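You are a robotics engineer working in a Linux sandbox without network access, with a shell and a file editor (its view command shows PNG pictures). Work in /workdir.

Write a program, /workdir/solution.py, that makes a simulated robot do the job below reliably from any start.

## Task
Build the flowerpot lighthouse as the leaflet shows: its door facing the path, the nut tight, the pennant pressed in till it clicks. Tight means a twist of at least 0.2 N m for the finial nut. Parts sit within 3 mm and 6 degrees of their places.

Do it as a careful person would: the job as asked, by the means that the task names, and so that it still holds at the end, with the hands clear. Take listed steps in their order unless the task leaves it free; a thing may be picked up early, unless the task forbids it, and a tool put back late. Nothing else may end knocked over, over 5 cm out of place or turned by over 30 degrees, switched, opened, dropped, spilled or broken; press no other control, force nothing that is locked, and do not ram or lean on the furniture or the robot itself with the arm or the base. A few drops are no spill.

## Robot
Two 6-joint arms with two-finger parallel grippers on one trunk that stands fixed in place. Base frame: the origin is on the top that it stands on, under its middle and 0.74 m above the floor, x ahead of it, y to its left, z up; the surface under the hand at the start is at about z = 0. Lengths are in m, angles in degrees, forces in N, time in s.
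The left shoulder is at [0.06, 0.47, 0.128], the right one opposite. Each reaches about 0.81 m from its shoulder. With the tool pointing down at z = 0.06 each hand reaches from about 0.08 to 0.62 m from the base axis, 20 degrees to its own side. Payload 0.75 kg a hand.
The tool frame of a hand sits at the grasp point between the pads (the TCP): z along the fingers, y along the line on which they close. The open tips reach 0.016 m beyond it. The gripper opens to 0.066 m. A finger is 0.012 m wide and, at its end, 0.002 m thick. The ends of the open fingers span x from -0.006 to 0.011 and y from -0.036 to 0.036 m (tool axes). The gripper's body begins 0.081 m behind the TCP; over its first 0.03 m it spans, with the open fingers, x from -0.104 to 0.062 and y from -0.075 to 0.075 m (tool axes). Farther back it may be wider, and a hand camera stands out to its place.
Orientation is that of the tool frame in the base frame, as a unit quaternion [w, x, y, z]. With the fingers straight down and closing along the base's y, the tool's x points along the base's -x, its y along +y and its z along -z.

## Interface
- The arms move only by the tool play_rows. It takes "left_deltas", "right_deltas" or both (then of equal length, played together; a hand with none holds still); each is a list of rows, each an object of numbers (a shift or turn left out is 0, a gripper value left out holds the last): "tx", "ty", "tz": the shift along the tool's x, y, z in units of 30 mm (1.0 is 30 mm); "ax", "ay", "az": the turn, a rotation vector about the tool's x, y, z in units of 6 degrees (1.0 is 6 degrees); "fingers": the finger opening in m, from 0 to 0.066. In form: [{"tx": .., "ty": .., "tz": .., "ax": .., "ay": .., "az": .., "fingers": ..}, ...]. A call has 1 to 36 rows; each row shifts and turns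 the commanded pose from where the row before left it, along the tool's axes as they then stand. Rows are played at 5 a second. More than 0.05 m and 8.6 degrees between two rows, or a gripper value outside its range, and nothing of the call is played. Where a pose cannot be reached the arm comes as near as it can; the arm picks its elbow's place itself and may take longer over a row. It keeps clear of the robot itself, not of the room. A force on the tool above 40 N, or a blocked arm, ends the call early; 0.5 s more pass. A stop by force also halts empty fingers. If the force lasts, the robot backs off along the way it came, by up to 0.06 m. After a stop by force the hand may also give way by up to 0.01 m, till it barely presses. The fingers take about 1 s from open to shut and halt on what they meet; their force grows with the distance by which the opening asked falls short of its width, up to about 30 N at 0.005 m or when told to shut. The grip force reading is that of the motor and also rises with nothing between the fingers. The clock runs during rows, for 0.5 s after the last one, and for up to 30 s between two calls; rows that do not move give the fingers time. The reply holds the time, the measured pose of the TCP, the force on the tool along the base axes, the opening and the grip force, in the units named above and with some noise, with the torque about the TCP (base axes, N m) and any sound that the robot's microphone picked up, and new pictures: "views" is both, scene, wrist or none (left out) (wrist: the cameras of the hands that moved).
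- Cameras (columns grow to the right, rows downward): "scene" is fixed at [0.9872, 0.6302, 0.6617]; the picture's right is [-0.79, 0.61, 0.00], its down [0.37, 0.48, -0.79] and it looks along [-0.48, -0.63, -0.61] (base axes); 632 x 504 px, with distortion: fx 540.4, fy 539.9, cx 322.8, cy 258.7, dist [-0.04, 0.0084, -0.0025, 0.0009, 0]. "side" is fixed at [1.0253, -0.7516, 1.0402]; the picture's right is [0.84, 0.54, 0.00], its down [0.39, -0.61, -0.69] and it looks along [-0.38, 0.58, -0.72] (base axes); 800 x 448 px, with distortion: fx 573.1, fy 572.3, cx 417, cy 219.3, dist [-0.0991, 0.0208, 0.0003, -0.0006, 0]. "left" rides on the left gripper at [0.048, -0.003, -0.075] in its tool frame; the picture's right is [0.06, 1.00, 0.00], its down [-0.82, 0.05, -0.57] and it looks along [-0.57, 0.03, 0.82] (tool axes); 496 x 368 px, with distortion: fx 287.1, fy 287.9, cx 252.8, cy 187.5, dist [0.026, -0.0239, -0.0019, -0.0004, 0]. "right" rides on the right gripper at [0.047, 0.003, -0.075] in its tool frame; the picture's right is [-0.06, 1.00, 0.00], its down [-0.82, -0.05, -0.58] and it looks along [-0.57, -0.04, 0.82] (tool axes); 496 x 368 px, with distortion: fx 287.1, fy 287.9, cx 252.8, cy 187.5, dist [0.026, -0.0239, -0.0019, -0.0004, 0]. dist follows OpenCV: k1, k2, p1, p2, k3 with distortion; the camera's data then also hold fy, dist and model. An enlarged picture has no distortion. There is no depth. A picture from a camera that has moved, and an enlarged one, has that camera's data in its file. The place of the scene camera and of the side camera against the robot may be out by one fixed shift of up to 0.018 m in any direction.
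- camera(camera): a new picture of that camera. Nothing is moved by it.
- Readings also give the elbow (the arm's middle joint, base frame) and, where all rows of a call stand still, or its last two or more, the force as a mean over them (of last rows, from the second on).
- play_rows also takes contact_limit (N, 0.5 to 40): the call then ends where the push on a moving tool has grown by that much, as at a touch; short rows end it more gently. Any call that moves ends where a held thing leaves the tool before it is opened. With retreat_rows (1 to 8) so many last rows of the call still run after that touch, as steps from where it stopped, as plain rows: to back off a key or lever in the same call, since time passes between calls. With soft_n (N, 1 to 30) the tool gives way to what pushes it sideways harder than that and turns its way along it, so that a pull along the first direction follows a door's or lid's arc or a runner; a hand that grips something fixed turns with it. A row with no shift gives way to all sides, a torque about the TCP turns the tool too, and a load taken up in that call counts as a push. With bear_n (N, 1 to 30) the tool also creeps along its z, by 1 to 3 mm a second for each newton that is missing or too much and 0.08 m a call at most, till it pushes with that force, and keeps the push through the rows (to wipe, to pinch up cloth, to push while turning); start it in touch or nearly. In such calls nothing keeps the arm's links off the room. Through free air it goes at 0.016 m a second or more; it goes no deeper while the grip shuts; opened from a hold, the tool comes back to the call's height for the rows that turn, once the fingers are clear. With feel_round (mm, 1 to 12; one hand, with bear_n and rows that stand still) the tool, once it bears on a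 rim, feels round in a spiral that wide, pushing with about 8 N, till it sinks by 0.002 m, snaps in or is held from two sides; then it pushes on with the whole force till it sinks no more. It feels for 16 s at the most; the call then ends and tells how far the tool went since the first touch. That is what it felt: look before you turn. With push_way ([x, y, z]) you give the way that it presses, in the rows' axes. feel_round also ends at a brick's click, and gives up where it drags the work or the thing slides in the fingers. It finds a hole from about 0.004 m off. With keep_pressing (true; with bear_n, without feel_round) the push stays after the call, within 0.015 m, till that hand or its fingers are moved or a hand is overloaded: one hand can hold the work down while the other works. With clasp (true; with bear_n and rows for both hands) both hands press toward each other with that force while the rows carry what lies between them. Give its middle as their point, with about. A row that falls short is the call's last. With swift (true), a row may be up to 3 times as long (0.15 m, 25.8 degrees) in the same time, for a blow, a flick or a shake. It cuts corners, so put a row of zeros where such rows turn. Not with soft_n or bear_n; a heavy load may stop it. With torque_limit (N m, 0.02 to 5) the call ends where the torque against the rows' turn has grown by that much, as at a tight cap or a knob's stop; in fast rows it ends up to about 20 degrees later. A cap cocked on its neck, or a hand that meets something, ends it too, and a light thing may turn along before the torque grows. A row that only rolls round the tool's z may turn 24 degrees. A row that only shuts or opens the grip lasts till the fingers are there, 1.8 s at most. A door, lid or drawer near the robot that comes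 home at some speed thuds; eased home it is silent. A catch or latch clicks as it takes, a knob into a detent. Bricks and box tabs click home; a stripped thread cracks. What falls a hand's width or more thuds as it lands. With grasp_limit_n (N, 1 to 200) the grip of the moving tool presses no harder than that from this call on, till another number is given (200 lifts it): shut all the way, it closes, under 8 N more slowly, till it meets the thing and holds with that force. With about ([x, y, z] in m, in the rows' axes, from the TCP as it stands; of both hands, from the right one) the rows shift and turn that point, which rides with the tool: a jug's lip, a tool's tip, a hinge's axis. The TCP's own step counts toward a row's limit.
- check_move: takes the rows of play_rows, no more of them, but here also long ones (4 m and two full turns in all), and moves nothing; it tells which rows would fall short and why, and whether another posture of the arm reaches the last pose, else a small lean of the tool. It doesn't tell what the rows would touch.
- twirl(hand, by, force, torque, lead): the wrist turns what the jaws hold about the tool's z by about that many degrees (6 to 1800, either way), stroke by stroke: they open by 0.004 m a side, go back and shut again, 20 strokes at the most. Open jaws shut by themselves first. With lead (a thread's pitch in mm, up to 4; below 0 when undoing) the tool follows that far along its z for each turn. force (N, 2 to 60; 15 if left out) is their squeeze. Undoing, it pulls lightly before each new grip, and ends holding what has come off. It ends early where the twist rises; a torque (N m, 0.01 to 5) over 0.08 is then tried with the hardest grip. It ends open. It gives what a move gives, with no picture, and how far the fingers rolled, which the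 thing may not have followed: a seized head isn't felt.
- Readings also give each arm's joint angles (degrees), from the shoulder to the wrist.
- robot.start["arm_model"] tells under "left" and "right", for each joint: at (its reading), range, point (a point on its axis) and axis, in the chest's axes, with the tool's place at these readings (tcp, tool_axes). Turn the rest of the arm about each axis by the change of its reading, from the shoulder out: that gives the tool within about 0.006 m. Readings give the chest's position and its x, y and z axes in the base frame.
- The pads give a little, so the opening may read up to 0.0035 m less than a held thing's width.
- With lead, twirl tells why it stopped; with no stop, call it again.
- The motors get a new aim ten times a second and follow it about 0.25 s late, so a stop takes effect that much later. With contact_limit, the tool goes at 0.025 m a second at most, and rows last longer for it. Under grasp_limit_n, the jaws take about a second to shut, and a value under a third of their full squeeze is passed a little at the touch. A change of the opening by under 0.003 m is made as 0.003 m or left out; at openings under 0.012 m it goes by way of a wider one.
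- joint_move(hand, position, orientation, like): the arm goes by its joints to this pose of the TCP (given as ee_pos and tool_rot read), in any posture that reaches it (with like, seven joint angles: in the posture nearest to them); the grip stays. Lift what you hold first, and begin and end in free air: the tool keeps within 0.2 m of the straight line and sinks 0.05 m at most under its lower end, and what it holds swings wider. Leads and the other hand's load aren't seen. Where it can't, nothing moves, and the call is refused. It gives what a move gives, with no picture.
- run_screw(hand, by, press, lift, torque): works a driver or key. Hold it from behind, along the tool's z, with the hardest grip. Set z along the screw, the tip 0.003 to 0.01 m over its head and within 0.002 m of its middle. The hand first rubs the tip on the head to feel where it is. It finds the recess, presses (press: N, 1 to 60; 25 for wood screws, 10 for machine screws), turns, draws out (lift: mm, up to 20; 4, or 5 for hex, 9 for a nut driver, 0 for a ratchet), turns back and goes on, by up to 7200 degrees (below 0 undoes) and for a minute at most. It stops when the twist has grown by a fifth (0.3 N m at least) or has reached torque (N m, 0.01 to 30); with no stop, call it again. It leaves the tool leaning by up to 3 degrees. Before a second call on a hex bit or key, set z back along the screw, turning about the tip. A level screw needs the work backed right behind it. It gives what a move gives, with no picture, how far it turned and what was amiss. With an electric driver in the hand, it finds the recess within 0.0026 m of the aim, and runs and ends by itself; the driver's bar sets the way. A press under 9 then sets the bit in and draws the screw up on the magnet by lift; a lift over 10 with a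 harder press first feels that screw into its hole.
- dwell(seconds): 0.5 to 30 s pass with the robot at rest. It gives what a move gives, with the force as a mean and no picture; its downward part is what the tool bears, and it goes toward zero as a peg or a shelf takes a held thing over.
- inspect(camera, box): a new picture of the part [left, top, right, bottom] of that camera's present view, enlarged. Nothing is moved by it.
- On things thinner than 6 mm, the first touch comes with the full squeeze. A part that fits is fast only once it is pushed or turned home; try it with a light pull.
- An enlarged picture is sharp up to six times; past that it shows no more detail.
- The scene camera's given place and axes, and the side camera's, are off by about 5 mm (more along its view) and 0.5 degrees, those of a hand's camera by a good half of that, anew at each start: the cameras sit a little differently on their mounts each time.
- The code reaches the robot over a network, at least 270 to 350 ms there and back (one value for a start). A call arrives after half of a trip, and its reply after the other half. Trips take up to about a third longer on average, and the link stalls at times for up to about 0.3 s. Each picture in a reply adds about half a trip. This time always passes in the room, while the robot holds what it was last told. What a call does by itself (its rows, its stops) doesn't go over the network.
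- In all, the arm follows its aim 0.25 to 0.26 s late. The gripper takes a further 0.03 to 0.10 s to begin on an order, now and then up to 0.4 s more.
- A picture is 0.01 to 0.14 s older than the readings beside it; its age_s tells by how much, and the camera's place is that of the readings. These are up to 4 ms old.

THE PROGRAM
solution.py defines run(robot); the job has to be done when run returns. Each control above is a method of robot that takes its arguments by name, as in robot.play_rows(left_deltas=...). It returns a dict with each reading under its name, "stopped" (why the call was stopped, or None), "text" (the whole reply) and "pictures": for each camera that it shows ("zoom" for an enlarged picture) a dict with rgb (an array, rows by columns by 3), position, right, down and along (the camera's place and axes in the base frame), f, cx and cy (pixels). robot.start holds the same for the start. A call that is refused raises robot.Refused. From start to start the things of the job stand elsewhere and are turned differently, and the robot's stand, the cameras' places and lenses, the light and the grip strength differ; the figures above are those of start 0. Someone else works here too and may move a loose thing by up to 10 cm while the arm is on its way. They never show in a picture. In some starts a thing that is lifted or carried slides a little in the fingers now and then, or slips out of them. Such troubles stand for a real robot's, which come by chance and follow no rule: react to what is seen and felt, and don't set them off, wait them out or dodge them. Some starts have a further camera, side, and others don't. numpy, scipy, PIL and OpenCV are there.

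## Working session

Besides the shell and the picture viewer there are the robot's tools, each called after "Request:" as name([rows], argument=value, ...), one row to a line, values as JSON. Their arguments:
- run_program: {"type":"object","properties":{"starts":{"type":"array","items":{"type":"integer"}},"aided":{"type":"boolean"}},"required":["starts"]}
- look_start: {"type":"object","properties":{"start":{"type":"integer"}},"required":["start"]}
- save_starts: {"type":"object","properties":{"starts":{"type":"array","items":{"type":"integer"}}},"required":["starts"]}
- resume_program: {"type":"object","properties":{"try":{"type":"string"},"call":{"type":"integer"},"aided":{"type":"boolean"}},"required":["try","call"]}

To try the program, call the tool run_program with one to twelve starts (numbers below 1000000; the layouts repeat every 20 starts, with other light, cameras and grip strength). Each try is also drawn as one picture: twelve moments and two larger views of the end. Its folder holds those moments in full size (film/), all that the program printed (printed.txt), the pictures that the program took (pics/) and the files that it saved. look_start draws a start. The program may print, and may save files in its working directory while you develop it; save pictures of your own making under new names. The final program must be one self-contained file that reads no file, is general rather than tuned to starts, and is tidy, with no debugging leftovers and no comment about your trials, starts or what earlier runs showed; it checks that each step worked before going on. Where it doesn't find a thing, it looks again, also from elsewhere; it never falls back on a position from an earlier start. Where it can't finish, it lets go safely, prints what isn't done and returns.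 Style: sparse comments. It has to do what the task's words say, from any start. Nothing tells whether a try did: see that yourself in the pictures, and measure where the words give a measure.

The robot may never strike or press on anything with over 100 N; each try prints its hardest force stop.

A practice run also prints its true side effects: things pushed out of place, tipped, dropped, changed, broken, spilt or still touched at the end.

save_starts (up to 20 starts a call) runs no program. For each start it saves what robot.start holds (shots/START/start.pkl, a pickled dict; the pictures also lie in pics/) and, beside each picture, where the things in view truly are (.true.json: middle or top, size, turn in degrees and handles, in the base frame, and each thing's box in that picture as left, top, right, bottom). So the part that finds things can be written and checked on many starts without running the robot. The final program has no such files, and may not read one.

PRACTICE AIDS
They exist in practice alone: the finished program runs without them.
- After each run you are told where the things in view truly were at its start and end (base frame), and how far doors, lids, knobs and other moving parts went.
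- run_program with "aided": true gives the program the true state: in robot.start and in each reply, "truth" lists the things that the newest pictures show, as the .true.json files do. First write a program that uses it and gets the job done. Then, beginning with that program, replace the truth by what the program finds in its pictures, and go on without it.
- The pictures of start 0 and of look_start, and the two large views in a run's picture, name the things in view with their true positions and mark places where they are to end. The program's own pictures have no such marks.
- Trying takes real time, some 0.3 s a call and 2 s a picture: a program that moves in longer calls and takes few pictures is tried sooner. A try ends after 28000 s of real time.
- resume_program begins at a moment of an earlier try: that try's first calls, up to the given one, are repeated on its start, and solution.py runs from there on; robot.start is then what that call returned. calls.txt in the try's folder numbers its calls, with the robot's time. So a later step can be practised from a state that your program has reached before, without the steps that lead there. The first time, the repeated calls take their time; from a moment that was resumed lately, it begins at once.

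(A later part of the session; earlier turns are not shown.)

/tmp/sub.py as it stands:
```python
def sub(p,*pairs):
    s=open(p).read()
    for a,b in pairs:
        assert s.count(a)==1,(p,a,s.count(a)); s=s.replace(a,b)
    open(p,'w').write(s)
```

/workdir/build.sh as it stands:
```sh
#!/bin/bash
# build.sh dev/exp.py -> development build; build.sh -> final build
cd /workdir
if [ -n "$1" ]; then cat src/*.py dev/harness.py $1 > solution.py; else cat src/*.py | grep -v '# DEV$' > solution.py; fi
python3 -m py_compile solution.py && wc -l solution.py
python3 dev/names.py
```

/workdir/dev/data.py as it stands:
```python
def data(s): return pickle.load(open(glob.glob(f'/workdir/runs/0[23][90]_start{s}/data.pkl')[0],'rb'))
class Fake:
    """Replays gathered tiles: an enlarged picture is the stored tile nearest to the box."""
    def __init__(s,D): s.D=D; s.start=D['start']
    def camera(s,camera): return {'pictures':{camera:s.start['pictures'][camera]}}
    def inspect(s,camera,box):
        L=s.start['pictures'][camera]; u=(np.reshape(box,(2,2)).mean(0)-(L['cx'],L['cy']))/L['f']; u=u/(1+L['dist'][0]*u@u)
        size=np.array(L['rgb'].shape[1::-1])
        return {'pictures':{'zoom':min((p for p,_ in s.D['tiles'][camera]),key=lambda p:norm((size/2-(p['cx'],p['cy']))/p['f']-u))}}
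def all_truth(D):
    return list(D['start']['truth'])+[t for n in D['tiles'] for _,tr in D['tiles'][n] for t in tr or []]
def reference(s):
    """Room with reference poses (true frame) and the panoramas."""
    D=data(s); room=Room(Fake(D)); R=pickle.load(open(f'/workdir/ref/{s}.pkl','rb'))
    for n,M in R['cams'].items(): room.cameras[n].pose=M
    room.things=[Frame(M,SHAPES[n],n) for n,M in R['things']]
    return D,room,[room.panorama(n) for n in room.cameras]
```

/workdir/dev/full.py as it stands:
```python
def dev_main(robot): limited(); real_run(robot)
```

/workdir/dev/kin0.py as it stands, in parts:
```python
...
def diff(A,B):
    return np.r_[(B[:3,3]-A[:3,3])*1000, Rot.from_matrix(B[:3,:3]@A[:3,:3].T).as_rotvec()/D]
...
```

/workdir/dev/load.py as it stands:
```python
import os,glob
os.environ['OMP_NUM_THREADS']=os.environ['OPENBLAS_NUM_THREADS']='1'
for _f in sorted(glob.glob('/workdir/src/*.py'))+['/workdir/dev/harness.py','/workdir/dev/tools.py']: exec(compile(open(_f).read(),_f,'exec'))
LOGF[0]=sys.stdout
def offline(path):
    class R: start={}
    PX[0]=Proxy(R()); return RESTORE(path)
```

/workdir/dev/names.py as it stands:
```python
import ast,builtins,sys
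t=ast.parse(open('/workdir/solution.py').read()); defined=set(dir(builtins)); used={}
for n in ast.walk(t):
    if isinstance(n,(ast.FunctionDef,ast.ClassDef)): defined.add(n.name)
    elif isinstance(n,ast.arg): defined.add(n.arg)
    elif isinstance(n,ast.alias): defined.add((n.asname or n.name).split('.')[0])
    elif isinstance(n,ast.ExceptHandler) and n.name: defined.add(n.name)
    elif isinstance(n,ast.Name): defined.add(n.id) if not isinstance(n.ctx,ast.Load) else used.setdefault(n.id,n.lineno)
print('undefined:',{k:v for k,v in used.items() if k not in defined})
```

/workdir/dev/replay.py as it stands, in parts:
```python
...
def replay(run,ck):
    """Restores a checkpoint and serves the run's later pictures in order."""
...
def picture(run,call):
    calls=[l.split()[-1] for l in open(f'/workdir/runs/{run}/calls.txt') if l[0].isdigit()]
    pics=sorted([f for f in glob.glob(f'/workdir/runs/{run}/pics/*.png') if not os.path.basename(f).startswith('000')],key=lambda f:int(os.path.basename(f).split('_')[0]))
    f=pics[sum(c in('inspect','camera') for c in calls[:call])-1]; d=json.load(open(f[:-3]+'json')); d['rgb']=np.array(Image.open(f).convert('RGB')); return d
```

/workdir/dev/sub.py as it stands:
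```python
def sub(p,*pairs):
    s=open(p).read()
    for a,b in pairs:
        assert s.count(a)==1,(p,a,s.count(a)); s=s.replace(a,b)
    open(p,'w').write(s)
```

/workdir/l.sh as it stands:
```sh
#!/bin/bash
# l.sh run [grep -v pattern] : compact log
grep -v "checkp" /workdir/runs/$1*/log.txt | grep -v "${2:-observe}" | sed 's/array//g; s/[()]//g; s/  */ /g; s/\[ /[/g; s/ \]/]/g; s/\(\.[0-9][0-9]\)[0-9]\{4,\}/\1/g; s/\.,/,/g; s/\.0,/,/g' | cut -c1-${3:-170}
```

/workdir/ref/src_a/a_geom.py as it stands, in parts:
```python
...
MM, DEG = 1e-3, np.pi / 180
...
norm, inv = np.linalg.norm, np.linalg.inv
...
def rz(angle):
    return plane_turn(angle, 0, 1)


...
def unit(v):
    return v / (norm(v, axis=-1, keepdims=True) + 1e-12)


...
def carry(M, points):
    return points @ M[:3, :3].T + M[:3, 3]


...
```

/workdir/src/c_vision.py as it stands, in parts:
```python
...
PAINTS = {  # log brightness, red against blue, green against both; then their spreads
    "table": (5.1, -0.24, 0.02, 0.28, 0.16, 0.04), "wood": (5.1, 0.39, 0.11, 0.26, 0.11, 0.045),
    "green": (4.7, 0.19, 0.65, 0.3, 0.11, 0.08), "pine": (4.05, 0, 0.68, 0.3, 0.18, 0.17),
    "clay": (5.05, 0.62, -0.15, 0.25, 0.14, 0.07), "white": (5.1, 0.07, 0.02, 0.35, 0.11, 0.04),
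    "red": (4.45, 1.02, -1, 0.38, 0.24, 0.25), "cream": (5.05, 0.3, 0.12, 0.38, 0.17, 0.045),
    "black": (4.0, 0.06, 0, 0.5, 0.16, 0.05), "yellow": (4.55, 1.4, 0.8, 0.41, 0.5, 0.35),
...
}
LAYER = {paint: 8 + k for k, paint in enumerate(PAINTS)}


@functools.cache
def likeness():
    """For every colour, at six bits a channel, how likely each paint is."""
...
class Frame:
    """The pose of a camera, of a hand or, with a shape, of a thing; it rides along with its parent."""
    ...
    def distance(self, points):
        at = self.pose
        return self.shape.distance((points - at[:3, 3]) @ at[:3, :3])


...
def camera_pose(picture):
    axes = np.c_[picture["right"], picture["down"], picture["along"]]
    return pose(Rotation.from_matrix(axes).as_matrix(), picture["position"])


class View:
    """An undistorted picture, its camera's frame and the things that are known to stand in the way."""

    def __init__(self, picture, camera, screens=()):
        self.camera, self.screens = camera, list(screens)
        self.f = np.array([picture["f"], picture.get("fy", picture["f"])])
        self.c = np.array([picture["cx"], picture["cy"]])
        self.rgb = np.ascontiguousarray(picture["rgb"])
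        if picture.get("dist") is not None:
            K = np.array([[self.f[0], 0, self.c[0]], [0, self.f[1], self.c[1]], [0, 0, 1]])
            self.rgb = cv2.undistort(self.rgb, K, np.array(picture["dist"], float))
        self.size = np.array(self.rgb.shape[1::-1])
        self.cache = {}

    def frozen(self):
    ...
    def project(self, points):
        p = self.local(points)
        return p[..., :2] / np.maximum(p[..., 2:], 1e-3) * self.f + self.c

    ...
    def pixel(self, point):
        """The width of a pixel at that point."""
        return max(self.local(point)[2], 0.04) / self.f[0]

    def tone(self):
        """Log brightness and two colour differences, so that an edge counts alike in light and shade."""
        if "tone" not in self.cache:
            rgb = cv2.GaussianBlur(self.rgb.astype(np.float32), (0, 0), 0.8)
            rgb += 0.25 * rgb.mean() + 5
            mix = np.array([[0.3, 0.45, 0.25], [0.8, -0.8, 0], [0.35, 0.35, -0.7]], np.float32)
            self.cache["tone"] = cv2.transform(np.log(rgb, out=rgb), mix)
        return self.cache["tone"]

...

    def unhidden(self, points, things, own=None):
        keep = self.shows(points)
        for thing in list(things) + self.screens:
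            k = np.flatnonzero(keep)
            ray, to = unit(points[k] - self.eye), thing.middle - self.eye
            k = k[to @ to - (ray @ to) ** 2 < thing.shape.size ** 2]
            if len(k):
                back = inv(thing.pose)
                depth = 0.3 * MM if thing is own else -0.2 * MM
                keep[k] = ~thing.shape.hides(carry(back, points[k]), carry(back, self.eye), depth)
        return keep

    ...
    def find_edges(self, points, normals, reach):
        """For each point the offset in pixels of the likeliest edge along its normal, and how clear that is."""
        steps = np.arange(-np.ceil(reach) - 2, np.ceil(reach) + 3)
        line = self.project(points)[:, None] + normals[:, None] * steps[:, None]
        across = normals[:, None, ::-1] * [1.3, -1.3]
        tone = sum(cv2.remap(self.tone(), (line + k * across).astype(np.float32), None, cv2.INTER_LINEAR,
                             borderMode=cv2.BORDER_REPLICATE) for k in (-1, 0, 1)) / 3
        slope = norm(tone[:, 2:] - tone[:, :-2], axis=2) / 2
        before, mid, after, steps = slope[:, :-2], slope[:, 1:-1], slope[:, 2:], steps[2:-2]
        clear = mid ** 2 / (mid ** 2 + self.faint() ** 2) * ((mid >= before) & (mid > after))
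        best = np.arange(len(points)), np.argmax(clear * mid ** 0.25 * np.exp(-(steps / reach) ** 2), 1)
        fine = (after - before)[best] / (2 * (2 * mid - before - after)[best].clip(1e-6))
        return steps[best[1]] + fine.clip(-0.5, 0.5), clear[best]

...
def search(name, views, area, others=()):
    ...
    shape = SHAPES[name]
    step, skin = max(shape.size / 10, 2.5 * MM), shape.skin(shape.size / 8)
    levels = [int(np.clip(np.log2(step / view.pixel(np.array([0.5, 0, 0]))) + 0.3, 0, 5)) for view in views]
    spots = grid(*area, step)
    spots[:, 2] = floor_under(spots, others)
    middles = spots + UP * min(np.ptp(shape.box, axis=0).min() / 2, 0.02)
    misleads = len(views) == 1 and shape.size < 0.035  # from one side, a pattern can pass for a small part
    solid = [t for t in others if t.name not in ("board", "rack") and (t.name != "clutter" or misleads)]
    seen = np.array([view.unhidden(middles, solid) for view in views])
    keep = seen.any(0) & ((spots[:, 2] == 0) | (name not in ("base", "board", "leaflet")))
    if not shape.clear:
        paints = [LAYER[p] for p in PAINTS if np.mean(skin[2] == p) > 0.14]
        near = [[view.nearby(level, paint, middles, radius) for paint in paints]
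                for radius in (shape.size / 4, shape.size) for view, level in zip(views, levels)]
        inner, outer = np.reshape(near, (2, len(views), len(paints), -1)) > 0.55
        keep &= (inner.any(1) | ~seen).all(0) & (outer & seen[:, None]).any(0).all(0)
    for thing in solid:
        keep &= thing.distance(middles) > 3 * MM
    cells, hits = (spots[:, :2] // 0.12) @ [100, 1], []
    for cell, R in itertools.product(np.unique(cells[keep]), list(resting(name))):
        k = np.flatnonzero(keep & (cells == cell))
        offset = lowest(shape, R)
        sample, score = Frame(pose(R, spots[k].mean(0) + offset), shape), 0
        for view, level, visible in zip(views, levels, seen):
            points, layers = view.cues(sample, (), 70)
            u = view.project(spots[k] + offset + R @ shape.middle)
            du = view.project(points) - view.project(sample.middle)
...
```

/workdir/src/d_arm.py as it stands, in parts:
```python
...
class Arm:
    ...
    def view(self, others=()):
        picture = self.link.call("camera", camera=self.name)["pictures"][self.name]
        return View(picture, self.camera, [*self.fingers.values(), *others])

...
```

```bash
cd /workdir; r=$(ls runs | tail -1); echo $r; ./l.sh $r 'xxx' 130 | head -60
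```

```text
055_start5006
[154 373s] door 0.85 87
[154 373s] PLAN large right 1.9 lean 47 0 54.0 0 0 [414.5 4.8 23.4]
[159 390s] observe1 right {'large': 0.76} moved [1.4 -0.6 -0.1 -0.1 -0.1 -0.3]
[159 390s] door 0.84 0
[161 396s] at grasp [0.8 -0.5 -0.3 0.1 -0.2 -0.2] [-1.1 -1.2 0.4]
[162 398s] shut 58.99 56.0 [0.1 -0.5 0.5] 16.4
[166 407s] observe1 right {'large': 0.77, 'base': 0.65} moved [0.2 0.8 0.8 0. 0.2 -0.1]
[166 407s] ERR [0.7 -0.1 1.2]
[166 407s] seen [-2. 2.4 80.4] 0.31 [-2.6 -2.9 -2.4]
[176 424s] observe1 right {'large': 0.78, 'base': 0.73} moved [1. -0.3 0.2 -0.2 -0.1 -0.]
[176 424s] ERR [0.6 -0.2 0.9]
[176 424s] seen [0.1 -0.5 4.1] 0.33 [-1.6 -1.3 -1.1]
[179 428s] observe1 right {'large': 0.78, 'base': 0.75} moved [-0.4 0.4 -0.1 -0. -0.2 0.1]
[179 428s] ERR [-0.1 -0.3 0.2]
[179 428s] seen [0.8 -0.7 -10.6] 0.37 [1.9 1.6 -0.8]
[183 441s] seat [1.1 -1.1 2.4] [-2.4 -4.8 5.1]
[188 448s] observe1 right {'large': 0.74, 'base': 0.77} moved [-0. 0.9 -1.6 0.2 -0. -0.]
[188 448s] left at [0.9 -0.3 -0.2] 0.44
[189 448s] door 0.85 -1
[189 448s] DONE large [0.9 -0.3 -0.2] 0.38 -0.84
```

```bash
cd /workdir; ./build.sh dev/full.py; df -h /workdir | tail -1
```

```text
2482 solution.py
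undefined: {}
/dev/vda        252G   28G   54G  35% /
```

Request:
run_program(starts=[6003,6005,6010,6011,6012,6013,6014,6015,6016,6017,6018,6019])

```text
start 6003: the simulator could not run this start; take another

start 6005: the simulator could not run this start; take another

start 6010: the simulator could not run this start; take another

start 6011: the simulator could not run this start; take another

start 6012: the simulator could not run this start; take another

start 6013: the simulator could not run this start; take another

start 6014: the simulator could not run this start; take another

start 6015: the simulator could not run this start; take another

start 6016: the simulator could not run this start; take another

start 6017: the simulator could not run this start; take another

start 6018: the simulator could not run this start; take another

start 6019: the simulator could not run this start; take another
```

```bash
cd /workdir; ls runs | tail -4; free -m; ps aux --sort=-%cpu | head -5 | cut -c1-160; du -sh runs
```

```text
056_start6016
056_start6017
056_start6018
056_start6019
               total        used        free      shared  buff/cache   available
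Mem:            3984         417        3535          13         310        3567
Swap:              0           0           0
USER       PID %CPU %MEM    VSZ   RSS TTY      STAT START   TIME COMMAND
root     17404  0.6  0.0      0     0 ?        I    09:59   0:02 [kdamond.0]
root         1  0.6  0.3  68920 15096 ?        S<Ll Dec29  10:16 /process_api --firecracker-init --addr 0.0.0.0:2024 --max-ws-buffer-size 32768 --block-local-co
root        51  0.3  0.0      0     0 ?        S    Dec29   5:27 [kswapd0]
26G	runs
```

Request:
look_start(start=7003)

```text
clock: 0.0
left_ee_pos: [0.3354, 0.7083, 0.2655]
left_tool_rot: [-0.01, -0.002, 1.0, -0.008]
left_ft_force: [-0.1, -0.5, 0.0]
left_moment: [-0.01, 0.05, 0.03]
left_opening: 0.0661
left_gripper_force: 0.1
left_joint angles: [-40.9, 2.4, 0.0, 80.0, -0.1, 99.1, -40.7]
left_elbow: [0.115, 0.517, 0.425]
right_ee_pos: [0.3168, -0.728, 0.2606]
right_tool_rot: [-0.011, 0.002, 1.0, 0.01]
right_ft_force: [0.2, -0.2, 0.5]
right_moment: [-0.02, 0.02, -0.01]
right_opening: 0.0661
right_gripper_force: 0.1
right_joint angles: [-45.1, 2.3, 0.0, 81.0, -0.1, 98.3, -44.9]
right_elbow: [0.111, -0.5208, 0.4249]
chest position: [0.0, -0.0002, 0.1281]
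chest axes: [[1.0, 0.0, 0.0], [0.0, 1.0, 0.0], [0.0, 0.0, 1.0]]
pictures: runs/057_start7003/pics/000_scene.png, runs/057_start7003/pics/000_right.png, runs/057_start7003/pics/000_left.png, runs/057_start7003/pics/000_side.png
```

```bash
cd /workdir; for d in runs/056_*; do echo $d $(ls $d | tr '\n' ' ' | cut -c1-200) "|" $(tail -1 $d/log.txt 2>/dev/null | cut -c1-100); done; du -sh runs/0[0-5]* | sort -h | tail -3
```

```text
runs/056_start6003 dbg log.txt pics printed.txt solution.py | [19 0s] surveyed [('base', 0.84, 0), ('board', 0.83, 0), ('board', 0.79, 0), ('leaflet', 0.41, 0), (
runs/056_start6005 log.txt pics printed.txt solution.py | [22 0s] search roof [0.88, 0.88, 0.88, 0.88, 0.4, 0.38, 0.3, 0.29]
runs/056_start6010 log.txt pics printed.txt solution.py | [17 0s] search roof [0.88, 0.87, 0.87, 0.69, 0.42, 0.39, 0.31, 0.3]
runs/056_start6011 log.txt pics printed.txt solution.py | [25 0s] search roof [0.89, 0.89, 0.89, 0.89, 0.36, 0.35, 0.28, 0.19]
runs/056_start6012 log.txt pics printed.txt solution.py | [22 0s] search tree [0.78, 0.77, 0.77, 0.76, 0.43, 0.4, 0.37, 0.34]
runs/056_start6013 log.txt pics printed.txt solution.py | [25 0s] search roof [0.9, 0.9, 0.89, 0.89, 0.4, 0.38, 0.37, 0.36]
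runs/056_start6014 log.txt pics printed.txt solution.py | [22 0s] search bead [0.72, 0.72, 0.72, 0.72, 0.49, 0.48, 0.47, 0.46]
runs/056_start6015 log.txt pics printed.txt solution.py | [22 0s] search board [0.58, 0.58, 0.58, 0.58, 0.58, 0.58, 0.58, 0.52, 0.39, 0.35, 0.31, 0.26, 0.2
runs/056_start6016 dbg log.txt pics printed.txt solution.py | [24 0s] surveyed [('base', 0.84, 0), ('board', 0.84, 0), ('board', 0.82, 0), ('leaflet', 0.43, 0), (
runs/056_start6017 log.txt pics printed.txt solution.py | [21 0s] search roof [0.89, 0.89, 0.89, 0.89, 0.42, 0.4, 0.35, 0.3]
runs/056_start6018 dbg log.txt pics printed.txt solution.py | [24 0s] surveyed [('base', 0.84, 0), ('board', 0.83, 0), ('board', 0.82, 0), ('leaflet', 0.38, 0), (
runs/056_start6019 log.txt pics printed.txt solution.py | [25 0s] search small [0.86, 0.85, 0.85, 0.76, 0.37, 0.37, 0.36, 0.36]
389M	runs/036_start5
402M	runs/032_start4
404M	runs/036_start11
```

```bash
cd /workdir; for d in runs/056_*; do echo $(stat -c '%y' $d/solution.py | cut -c12-19) $(stat -c '%y' $d/log.txt | cut -c12-19) $d $(wc -c < $d/printed.txt); done; dmesg 2>/dev/null | grep -i "oom\|killed" | tail -5; cat dev/tsurvey.py | head -34 | cut -c1-200
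```

```text
09:28:32 10:04:36 runs/056_start6003 0
09:29:09 10:02:08 runs/056_start6005 0
09:28:51 10:01:27 runs/056_start6010 0
09:28:53 10:02:31 runs/056_start6011 0
09:28:31 10:02:54 runs/056_start6012 0
09:29:08 10:02:32 runs/056_start6013 0
09:28:32 10:02:35 runs/056_start6014 0
09:28:53 09:30:14 runs/056_start6015 0
09:29:08 10:04:54 runs/056_start6016 0
09:29:09 10:02:16 runs/056_start6017 0
09:28:53 10:05:02 runs/056_start6018 0
09:28:32 09:52:04 runs/056_start6019 0
exec(open('/workdir/dev/load.py').read()); exec(open('/workdir/dev/data.py').read())
verbose='-v' in sys.argv
if not verbose: say=lambda *a:None
def LOG(room,tag,arm,views,things,score,d): TXT.append('%s%.2f'%(tag[0],score)); say(tag,score,d/spread(1,1))
def errors(room,D):
    T=true_things(all_truth(D)); b=[r for r in T if r.name=='base'][0]; M=b.pose@inv(room.base.pose); txt=''
    for t in room.things:
        if t.name=='leaflet': txt+=' L%s'%[(round(norm((carry(M,t.middle)-r.middle)[:2])/MM),round(wrap(yaw_of(t.pose)-yaw_of(r.pose))/DEG)) for r in T if r.name=='leaflet']
        c=[(norm(carry(M,t.middle)-r.middle)/MM,abs(min(tilt_of(t.pose)/DEG,180-tilt_of(t.pose)/DEG)-min(r.t['tilt'],180-r.t['tilt']))) for r in T if r.name==t.name and t.name in PARTS]
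        d,a=min(c,default=(0,0))
        if d>(6 if '-1' in sys.argv else 2) or a>5: txt+=' %s[%.0fmm %.0fd]'%(t.name,d,a)
    return txt
for s in [int(a) for a in sys.argv[1:] if a[0]!='-']:
    D=data(s); robot=Fake(D)
    if '-1' in sys.argv: robot.start['pictures'].pop('side')
    robot=robot; room=Survey(robot); t0=time.process_time(); TXT=[]; queue={a.name:[w for w in D['wrist'] if w['arm']==a.name] for a in room.arms}; now={}
    def put(arm,w):
        now[arm.name]=w; k=room.arms.index(arm); arm.q,arm.opening=w['q'][k],w['opening'][k]; arm.arrange(arm.q,arm.opening)
    def travel(arm,q,*a):
        arm.chain=Chain(arm.sign,arm.errors); Q=queue[arm.name]
        while Q[0]['opening'][room.arms.index(arm)]<0.05: Q.pop(0)
        put(arm,Q.pop(0))
    def grip(arm,op):
        if op<WIDE and queue[arm.name][0]['opening'][room.arms.index(arm)]<0.05: put(arm,queue[arm.name].pop(0))
    room.travel=travel; room.park=lambda a:None; Arm.grip=grip; cam=robot.camera
    robot.camera=lambda camera:{'pictures':{camera:now[camera]['picture']}} if camera in now else cam(camera)
    def SURVEYED(room,views):
        TXT.append(errors(room,D)+' |')
        if len(views)<3: cv2.imwrite(f'/tmp/sv{s}.png',np.hstack([cv2.resize(o:=overlay(v,room.things),(int(o.shape[1]*900/o.shape[0]),900),interpolation=cv2.INTER_AREA) for v in views]))
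    try: room.survey()
    except Exception as e: TXT.append(repr(e))
    res=[np.abs([gap(a.chain.tool(q)@a.camera.local,seen)/spread(1,1) for q,seen,_ in a.sightings] or [[0]*6]).max(0) for a in room.arms]
    print(s,'%.0fs'%(time.process_time()-t0),*TXT,'lost',[t.name for t in room.lost],'clutter',[(t.shape.box[:,:2]*100).round().ravel().tolist() for t in room.named('clutter')],'res',[(round(r[:3].max
    if '-w' in sys.argv: pickle.dump(dict(cams={n:c.pose for n,c in room.cameras.items()},things=[(t.name,t.pose if t.name!='clutter' else t.shape.solids[0].corners) for t in room.things],errors=[a.er
```

```bash
cd /workdir; cp src/c_vision.py /tmp/c_before_mem.py; grep -n "\.tone\|\.faint\|\.layers" dev/tools.py dev/harness.py; python3 - <<'E'
s=open('/workdir/src/c_vision.py').read()
a=s.index('    def tone(self):'); b=s.index('    def unhidden(self')
s=s[:a]+'''    @functools.cached_property
    def tone(self):
        """Log brightness and two colour differences, so that an edge counts alike in light and shade."""
        mix, floor = np.float32([[0.3, 0.45, 0.25], [0.8, -0.8, 0], [0.35, 0.35, -0.7]]), 0.25 * self.rgb.mean() + 5
        return banded(self.rgb, lambda rgb: cv2.transform(
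            np.log(cv2.GaussianBlur(np.float32(rgb + floor), (0, 0), 0.8)), mix * 2048).astype(np.int16))

    @functools.cached_property
    def faint(self):
        """The step in tone per pixel that just stands out from the grain."""
        return float(25 + 2.5 * np.median(norm(np.diff(np.float32(self.tone[::4]), axis=1), axis=2)))

    @functools.cached_property
    def slant(self):
        """Each pixel's edge strength, as a vector at twice the edge's angle."""
        def vectors(tone):
            gx, gy = (cv2.Sobel(np.float32(tone), -1, *d, scale=1 / 8) for d in ((1, 0), (0, 1)))
            xx, xy, yy = (cv2.transform(a * b, np.ones((1, 3))) for a, b in ((gx, gx), (gx, gy), (gy, gy)))
            return np.rint(127 * np.dstack([xx - yy, 2 * xy]) / (xx + yy + self.faint ** 2)[..., None]).astype(np.int8)

        return banded(self.tone, vectors)

    @functools.cached_property
    def colour(self):
        return banded(self.rgb, lambda rgb: (cv2.GaussianBlur(rgb, (0, 0), 0.8) >> 2) @ np.int32([4096, 64, 1]))

    def layer(self, k):
        """Edge strength in one of eight directions, or from 8 on the likeness to a paint."""
        if k >= 8:
            return likeness()[k - 8][self.colour]
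        along, across = cv2.split(self.slant)
        return cv2.addWeighted(along, float(WAYS[k, 0]), across, float(WAYS[k, 1]), 0, dtype=cv2.CV_8U)

    def layers(self, level):
        """All layers, shrunk by 2 ** level; at full size they would take too much memory."""
        if level not in self.shrunk:
            finer = self.layers(level - 1) if level > 1 else map(self.layer, range(len(WAYS)))
            self.shrunk[level] = np.array([cv2.pyrDown(cv2.dilate(m, np.ones((3, 3))) if k < 8 else m)
                                           for k, m in enumerate(finer)])
        return self.shrunk[level]

    def cells(self, level, *pixels):
        return ((u / 2 ** level + 0.5).astype(np.int32).clip(0, (n - 1) >> level) for u, n in zip(pixels, self.size))

    def read(self, level, layer, x, y):
        x, y = self.cells(level, x, y)
        if level:
            return self.layers(level)[layer, y, x] / np.float32(255)
        edge = self.slant[y, x, 0] * WAYS[layer, 0] + self.slant[y, x, 1] * WAYS[layer, 1]
        return np.where(layer < 8, edge.clip(0), likeness()[layer - 8, self.colour[y, x]]) / 255

    def nearby(self, level, layer, points, radius):
        """The most that a layer shows round each point."""
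        width = 2 * int(radius / self.pixel(points.mean(0)) / 2 ** level + 0.5) + 1
        most = cv2.dilate(self.layers(level)[layer] if level else self.layer(layer), np.ones((width, width)))
        x, y = self.cells(level, *self.project(points).T)
        return most[y, x] / 255

'''+s[b:]
open('/workdir/src/c_vision.py','w').write(s)
exec(open('/workdir/dev/sub.py').read())
sub('/workdir/src/c_vision.py',
("        self.cache = {}\n","        self.shrunk = {}\n"),
("LAYER = {paint: 8 + k for k, paint in enumerate(PAINTS)}\n","LAYER = {paint: 8 + k for k, paint in enumerate(PAINTS)}\nWAYS = np.float32(2 * rz(np.arange(8 + len(PAINTS)) * np.pi / 4)[:, :2, 0])\n"),
('''class View:
''','''def banded(picture, job):
    """Works on a large picture in overlapping bands, to spare memory."""
    return np.concatenate([job(picture[max(top - 3, 0):top + 131])[min(top, 3):][:128]
                           for top in range(0, len(picture), 128)])


class View:
'''),
('''        tone = sum(cv2.remap(self.tone(), (line + k * across).astype(np.float32), None, cv2.INTER_LINEAR,
                             borderMode=cv2.BORDER_REPLICATE) for k in (-1, 0, 1)) / 3
''','''        tone = sum(cv2.remap(self.tone, (line + k * across).astype(np.float32), None, cv2.INTER_LINEAR,
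                             borderMode=cv2.BORDER_REPLICATE) / 3 for k in (-1, 0, 1))
'''),
("self.faint() ** 2) * ((mid","self.faint ** 2) * ((mid"))
E
cat > /tmp/cmp.py <<'E'
exec(open('/workdir/dev/replay.py').read())
d=picture('050_start5005',222); d2=picture('050_start5005',223)
g={}; 
for f in ['/workdir/src/a_geom.py','/workdir/src/b_shapes.py','/tmp/c_before_mem.py']: exec(open(f).read(),g)
for d in (d,d2):
    a=g['View'](d,Frame(camera_pose(d))); b=View(d,Frame(camera_pose(d)))
    print('tone',np.abs(a.tone()-b.tone/2048).max(),'faint',a.faint(),b.faint/2048)
    print('layer',[int(np.abs(a.layers(0)[k].astype(int)-b.layer(k)).max()) for k in range(22)])
    print('lv',[(a.layers(l).shape==b.layers(l).shape,int(np.abs(a.layers(l).astype(int)-b.layers(l)).max())) for l in range(1,6)])
    x,y=np.random.uniform(-20,700,(2,600,300)); L=np.random.randint(22,size=300)
    for l in range(6):
        t=time.time(); ra=a.read(l,L,x,y); t1=time.time(); rb=b.read(l,L,x,y); print(l,float(np.abs(ra-rb).max()),rb.dtype,round(t1-t,4),round(time.time()-t1,4))
    P=carry(a.camera.pose,np.c_[np.random.uniform(-.1,.1,(2000,2))*(0.4 if d is not d2 else 4),np.ones(2000)]); n=unit(np.random.normal(size=(2000,2)))
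    (o1,c1),(o2,c2)=a.find_edges(P,n,4),b.find_edges(P,n,4); k=c1>0.4
    print('edges',k.sum(),np.percentile(np.abs(o1-o2)[k],[50,95,99]).tolist(),np.abs(c1-c2)[k].max())
E
python3 /tmp/cmp.py
```

```text
tone 0.0004897117614746094 faint 0.024184715002775192 0.024474944919347763
layer [4, 4, 4, 4, 4, 4, 4, 4, 0, 0, 0, 0, 0, 0, 0, 0, 0, 0, 0, 0, 0, 0]
lv [(True, 4), (True, 3), (True, 3), (True, 2), (True, 2)]
0 0.015821516513824463 float32 0.0049 0.0067
1 0.011764705181121826 float32 0.0033 0.0037
2 0.007843166589736938 float32 0.0016 0.0018
3 0.011764705181121826 float32 0.0014 0.0016
4 0.007843166589736938 float32 0.0014 0.0015
5 0.00784313678741455 float32 0.0013 0.0015Traceback (most recent call last):
  File "/tmp/cmp.py", line 15, in <module>
    print('edges',k.sum(),np.percentile(np.abs(o1-o2)[k],[50,95,99]).tolist(),np.abs(c1-c2)[k].max())
                          ~~~~~~~~~~~~~^^^^^^^^^^^^^^^^^^^^^^^^^^^^^
    return _quantile_unchecked(
        a, q, axis, out, overwrite_input, method, keepdims, weights)
    return _ureduce(a,
                    func=_quantile_ureduce_func,
    ...<5 lines>...
                    overwrite_input=overwrite_input,
                    method=method)
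    r = func(a, **kwargs)
    result = _quantile(arr,
                       quantiles=q,
    ...<2 lines>...
                       out=out,
                       weights=wgt)
    slices_having_nans = np.isnan(arr[-1, ...])
                                  ~~~^^^^^^^^^
IndexError: index -1 is out of bounds for axis 0 with size 0
```

```bash
cd /workdir; python3 - <<'E'
exec(open('/workdir/dev/sub.py').read())
sub('/workdir/src/c_vision.py',
("mix * 2048).astype(np.int16))","mix * TONE_UNIT).astype(np.int16))"),
("        return float(25 + 2.5 * np.median(norm(np.diff(np.float32(self.tone[::4]), axis=1), axis=2)))\n",
 "        grain = np.median(norm(np.diff(np.float32(self.tone[::4]), axis=1), axis=2))\n        return float(0.012 * TONE_UNIT + 2.5 * grain)\n"),
("[:, :2, 0])\n\n\n@functools.cache","[:, :2, 0])\nTONE_UNIT = 2048\n\n\n@functools.cache"))
E
sed -i 's|    P=carry(a.camera.pose.*; n=unit|    P=carry(a.camera.pose,np.c_[(np.random.uniform(0,1,(4000,2))*a.size-a.c)/a.f,np.ones(4000)]); n=unit|; s|size=(2000,2)|size=(4000,2)|' /tmp/cmp.py; python3 /tmp/cmp.py | grep "edges\|tone\|lv"; (python3 /tmp/mem2.py 3 > /tmp/a.txt 2>&1 & python3 /tmp/mem2.py 12 > /tmp/b.txt 2>&1; wait); cut -c1-250 /tmp/a.txt /tmp/b.txt
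```

```text
tone 0.0004897117614746094 faint 0.024184715002775192 0.02426791377365589
lv [(True, 3), (True, 2), (True, 2), (True, 2), (True, 2)]
edges 1006 [0.0012831566387996318, 0.015355912305677039, 0.06949750800687288] 0.1658643979511305
tone 0.0012197494506835938 faint 0.0384550467133522 0.03840784728527069
lv [(True, 2), (True, 2), (True, 2), (True, 2), (True, 1)]
edges 1375 [0.0015216085678426694, 0.012448785928034218, 0.03256495305793406] 0.21279367136177052
3 139s  L[] small[2mm 0d] saucer[3mm 0d] roof[2mm 0d] nut[2mm 0d] pennant[3mm 1d] spacer[2mm 1d] tube[3mm 0d] | l0.70 f0.68 f0.54 l0.66 f0.73 f0.51 l0.68 l0.71 l0.60 f0.72 f0.47 l0.63 f0.73 f0.50 l0.63 l0.64  L[] small[2mm 0d] saucer[3mm 0d] roof[2mm
private peak 347 MB (incl. ~35 of test data)
12 124s  L[] medium[3mm 0d] small[2mm 0d] saucer[2mm 0d] roof[3mm 0d] hut[3mm 0d] tree[4mm 0d] bead[4mm 0d] nut[3mm 0d] pennant[4mm 2d] tube[3mm 0d] | l0.52 f0.66 f0.47 l0.55 f0.64 f0.45 l0.56 l0.61 l0.62 f0.70 f0.54 l0.63 f0.71 f0.54 l0.67 l0.61  L[
private peak 418 MB (incl. ~35 of test data)
```

```bash
cd /workdir; python3 - <<'E'
exec(open('/workdir/dev/sub.py').read())
sub('/workdir/src/c_vision.py',
("        keep &= thing.distance(middles) > 3 * MM\n","        keep[keep] = thing.distance(middles[keep]) > 3 * MM\n"))
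E
sed -n '/^class Block/,/^class Shape/p;/^class Shape/,/def outline/p' src/a_geom.py | head -130; python3 /tmp/mem3.py 12 2>&1 | cut -c1-100 | head -22 | tail -9
```

```text
class Block:
    """A convex solid, from its corners in mm."""

    def __init__(self, corners, paint):
        self.corners, self.paint = np.array(corners, float) * MM, paint
        hull = ConvexHull(self.corners)
        self.faces = [(self.corners[s], e[:3]) for s, e in zip(hull.simplices, hull.equations)]
        self.box = np.array([self.corners.min(0), self.corners.max(0)])
        sides = np.c_[np.vstack([-np.eye(3), np.eye(3)]), np.r_[self.box[0], -self.box[1]]]
        self.planes = np.unique(np.vstack([hull.equations, sides]).round(7), axis=0)
        edges = [(np.delete(s, k), hull.equations[[i, j], :3]) for i, s in enumerate(hull.simplices)
                 for k, j in enumerate(hull.neighbors[i]) if i < j]
        self.edges = [(self.corners[ends], n) for ends, n in edges if n[0] @ n[1] < 0.999]

    def distance(self, points):
        return (points @ self.planes[:, :3].T + self.planes[:, 3]).max(-1)

    def outline(self, eye, pitch):
        points, tangents = [np.zeros((0, 3))], [np.zeros((0, 3))]
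        for (a, b), normals in self.edges:
            front = normals @ (eye - a) > 0
            if front.sum() == 1 or front.all() and normals[0] @ normals[1] < 0.85:
                n = int(norm(b - a) / pitch + 0.4)
                points.append(a + np.outer((np.arange(n) + 0.5) / max(n, 1), b - a))
                tangents.append(np.tile(unit(b - a), (n, 1)))
        return np.vstack(points), np.vstack(tangents)

    def skin(self, pitch):
        for (a, b, c), normal in self.faces:
            n = int(norm(np.cross(b - a, c - a)) / 2 / pitch ** 2 + 1)
            u = (0.5 + np.outer(np.arange(n) + 1, [0.7549, 0.5698])) % 1
            u[u.sum(1) > 1] = 1 - u[u.sum(1) > 1]
            yield a + u @ [b - a, c - a], np.tile(normal, (n, 1)), self.paint


class Mark:
    """A painted line on a surface, from its points in mm."""

    def __init__(self, points, normal):
        self.points, self.normal = np.array(points, float) * MM, np.array(normal, float)

    def outline(self, eye, pitch):
        steps = np.diff(self.points, axis=0)
        run = np.r_[0, np.cumsum(norm(steps, axis=1))]
        at = np.arange(pitch / 2, run[-1], pitch)
        if unit(eye - self.points[0]) @ self.normal < 0.25:
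            at = at[:0]
        k = np.searchsorted(run, at) - 1
        return self.points[k] + unit(steps[k]) * (at - run[k])[:, None], unit(steps[k])


class Shape:
class Shape:
    def __init__(self, *solids, marks=(), clear=False):
        self.solids, self.marks, self.clear = solids, tuple(marks), clear
        boxes = np.array([s.box for s in solids])
        self.box = np.array([boxes[:, 0].min(0), boxes[:, 1].max(0)])
        self.middle, self.size = self.box.mean(0), norm(self.box[1] - self.box[0]) / 2
        self.skins = {}

    def distance(self, points):
        return np.min([s.distance(points) for s in self.solids], 0)

    def outline(self, eye, pitch):
('   search', 'hut') private 239 now 142 peak 179
('   search', 'tree') private 238 now 142 peak 178
('   search', 'bead') private 276 now 142 peak 217
('   search', 'nut') private 277 now 142 peak 217
('   search', 'pennant') private 293 now 142 peak 192
('   search', 'spacer') private 278 now 142 peak 217
('   search', 'spacer') private 278 now 142 peak 217
('   search', 'tube') private 291 now 142 peak 189
([array([1779, 1466]), array([ private 291 now 142 peak 158
```

```bash
cd /workdir; python3 - <<'E'
exec(open('/workdir/dev/sub.py').read())
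sub('/workdir/src/c_vision.py',
("        keep[keep] = thing.distance(middles[keep]) > 3 * MM\n","        keep &= thing.distance(middles) > 3 * MM\n"),
("    seen = np.array([view.unhidden(middles, solid) for view in views])\n",
 "    batches = np.array_split(middles, len(middles) // 8000 + 1)\n    seen = np.array([np.concatenate([view.unhidden(batch, solid) for batch in batches]) for view in views])\n"))
E
(python3 /tmp/mem2.py 3 > /tmp/a.txt 2>&1 & python3 /tmp/mem3.py 12 2>&1 | cut -c1-100 | sed -n '14,22p;39,42p'; wait); cut -c1-100 /tmp/a.txt
```

```text
('   search', 'hut') private 229 now 142 peak 167
('   search', 'tree') private 229 now 142 peak 166
('   search', 'bead') private 243 now 142 peak 171
('   search', 'nut') private 244 now 142 peak 171
('   search', 'pennant') private 268 now 142 peak 169
('   search', 'spacer') private 246 now 142 peak 171
('   search', 'spacer') private 246 now 142 peak 171
('   search', 'tube') private 267 now 142 peak 168
([array([1779, 1466]), array([ private 267 now 142 peak 158
('   again', 'bead') private 267 now 170 peak 174
([array([1779, 1466]), array([ private 270 now 170 peak 221
12 424s l0.52 f0.66 f0.47 l0.55 f0.64 f0.45 l0.56 l0.61 l0.62 f0.70 f0.54 l0.63 f0.71 f0.54 l0.67 l0
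3 149s  L[] small[2mm 0d] saucer[3mm 0d] roof[2mm 0d] nut[2mm 0d] pennant[3mm 1d] spacer[2mm 1d] tub
private peak 388 MB (incl. ~35 of test data)
```

```bash
cd /workdir; ./build.sh; awk 'length>120' solution.py; ./build.sh dev/full.py
```

```text
2331 solution.py
undefined: {}
2497 solution.py
undefined: {}
```

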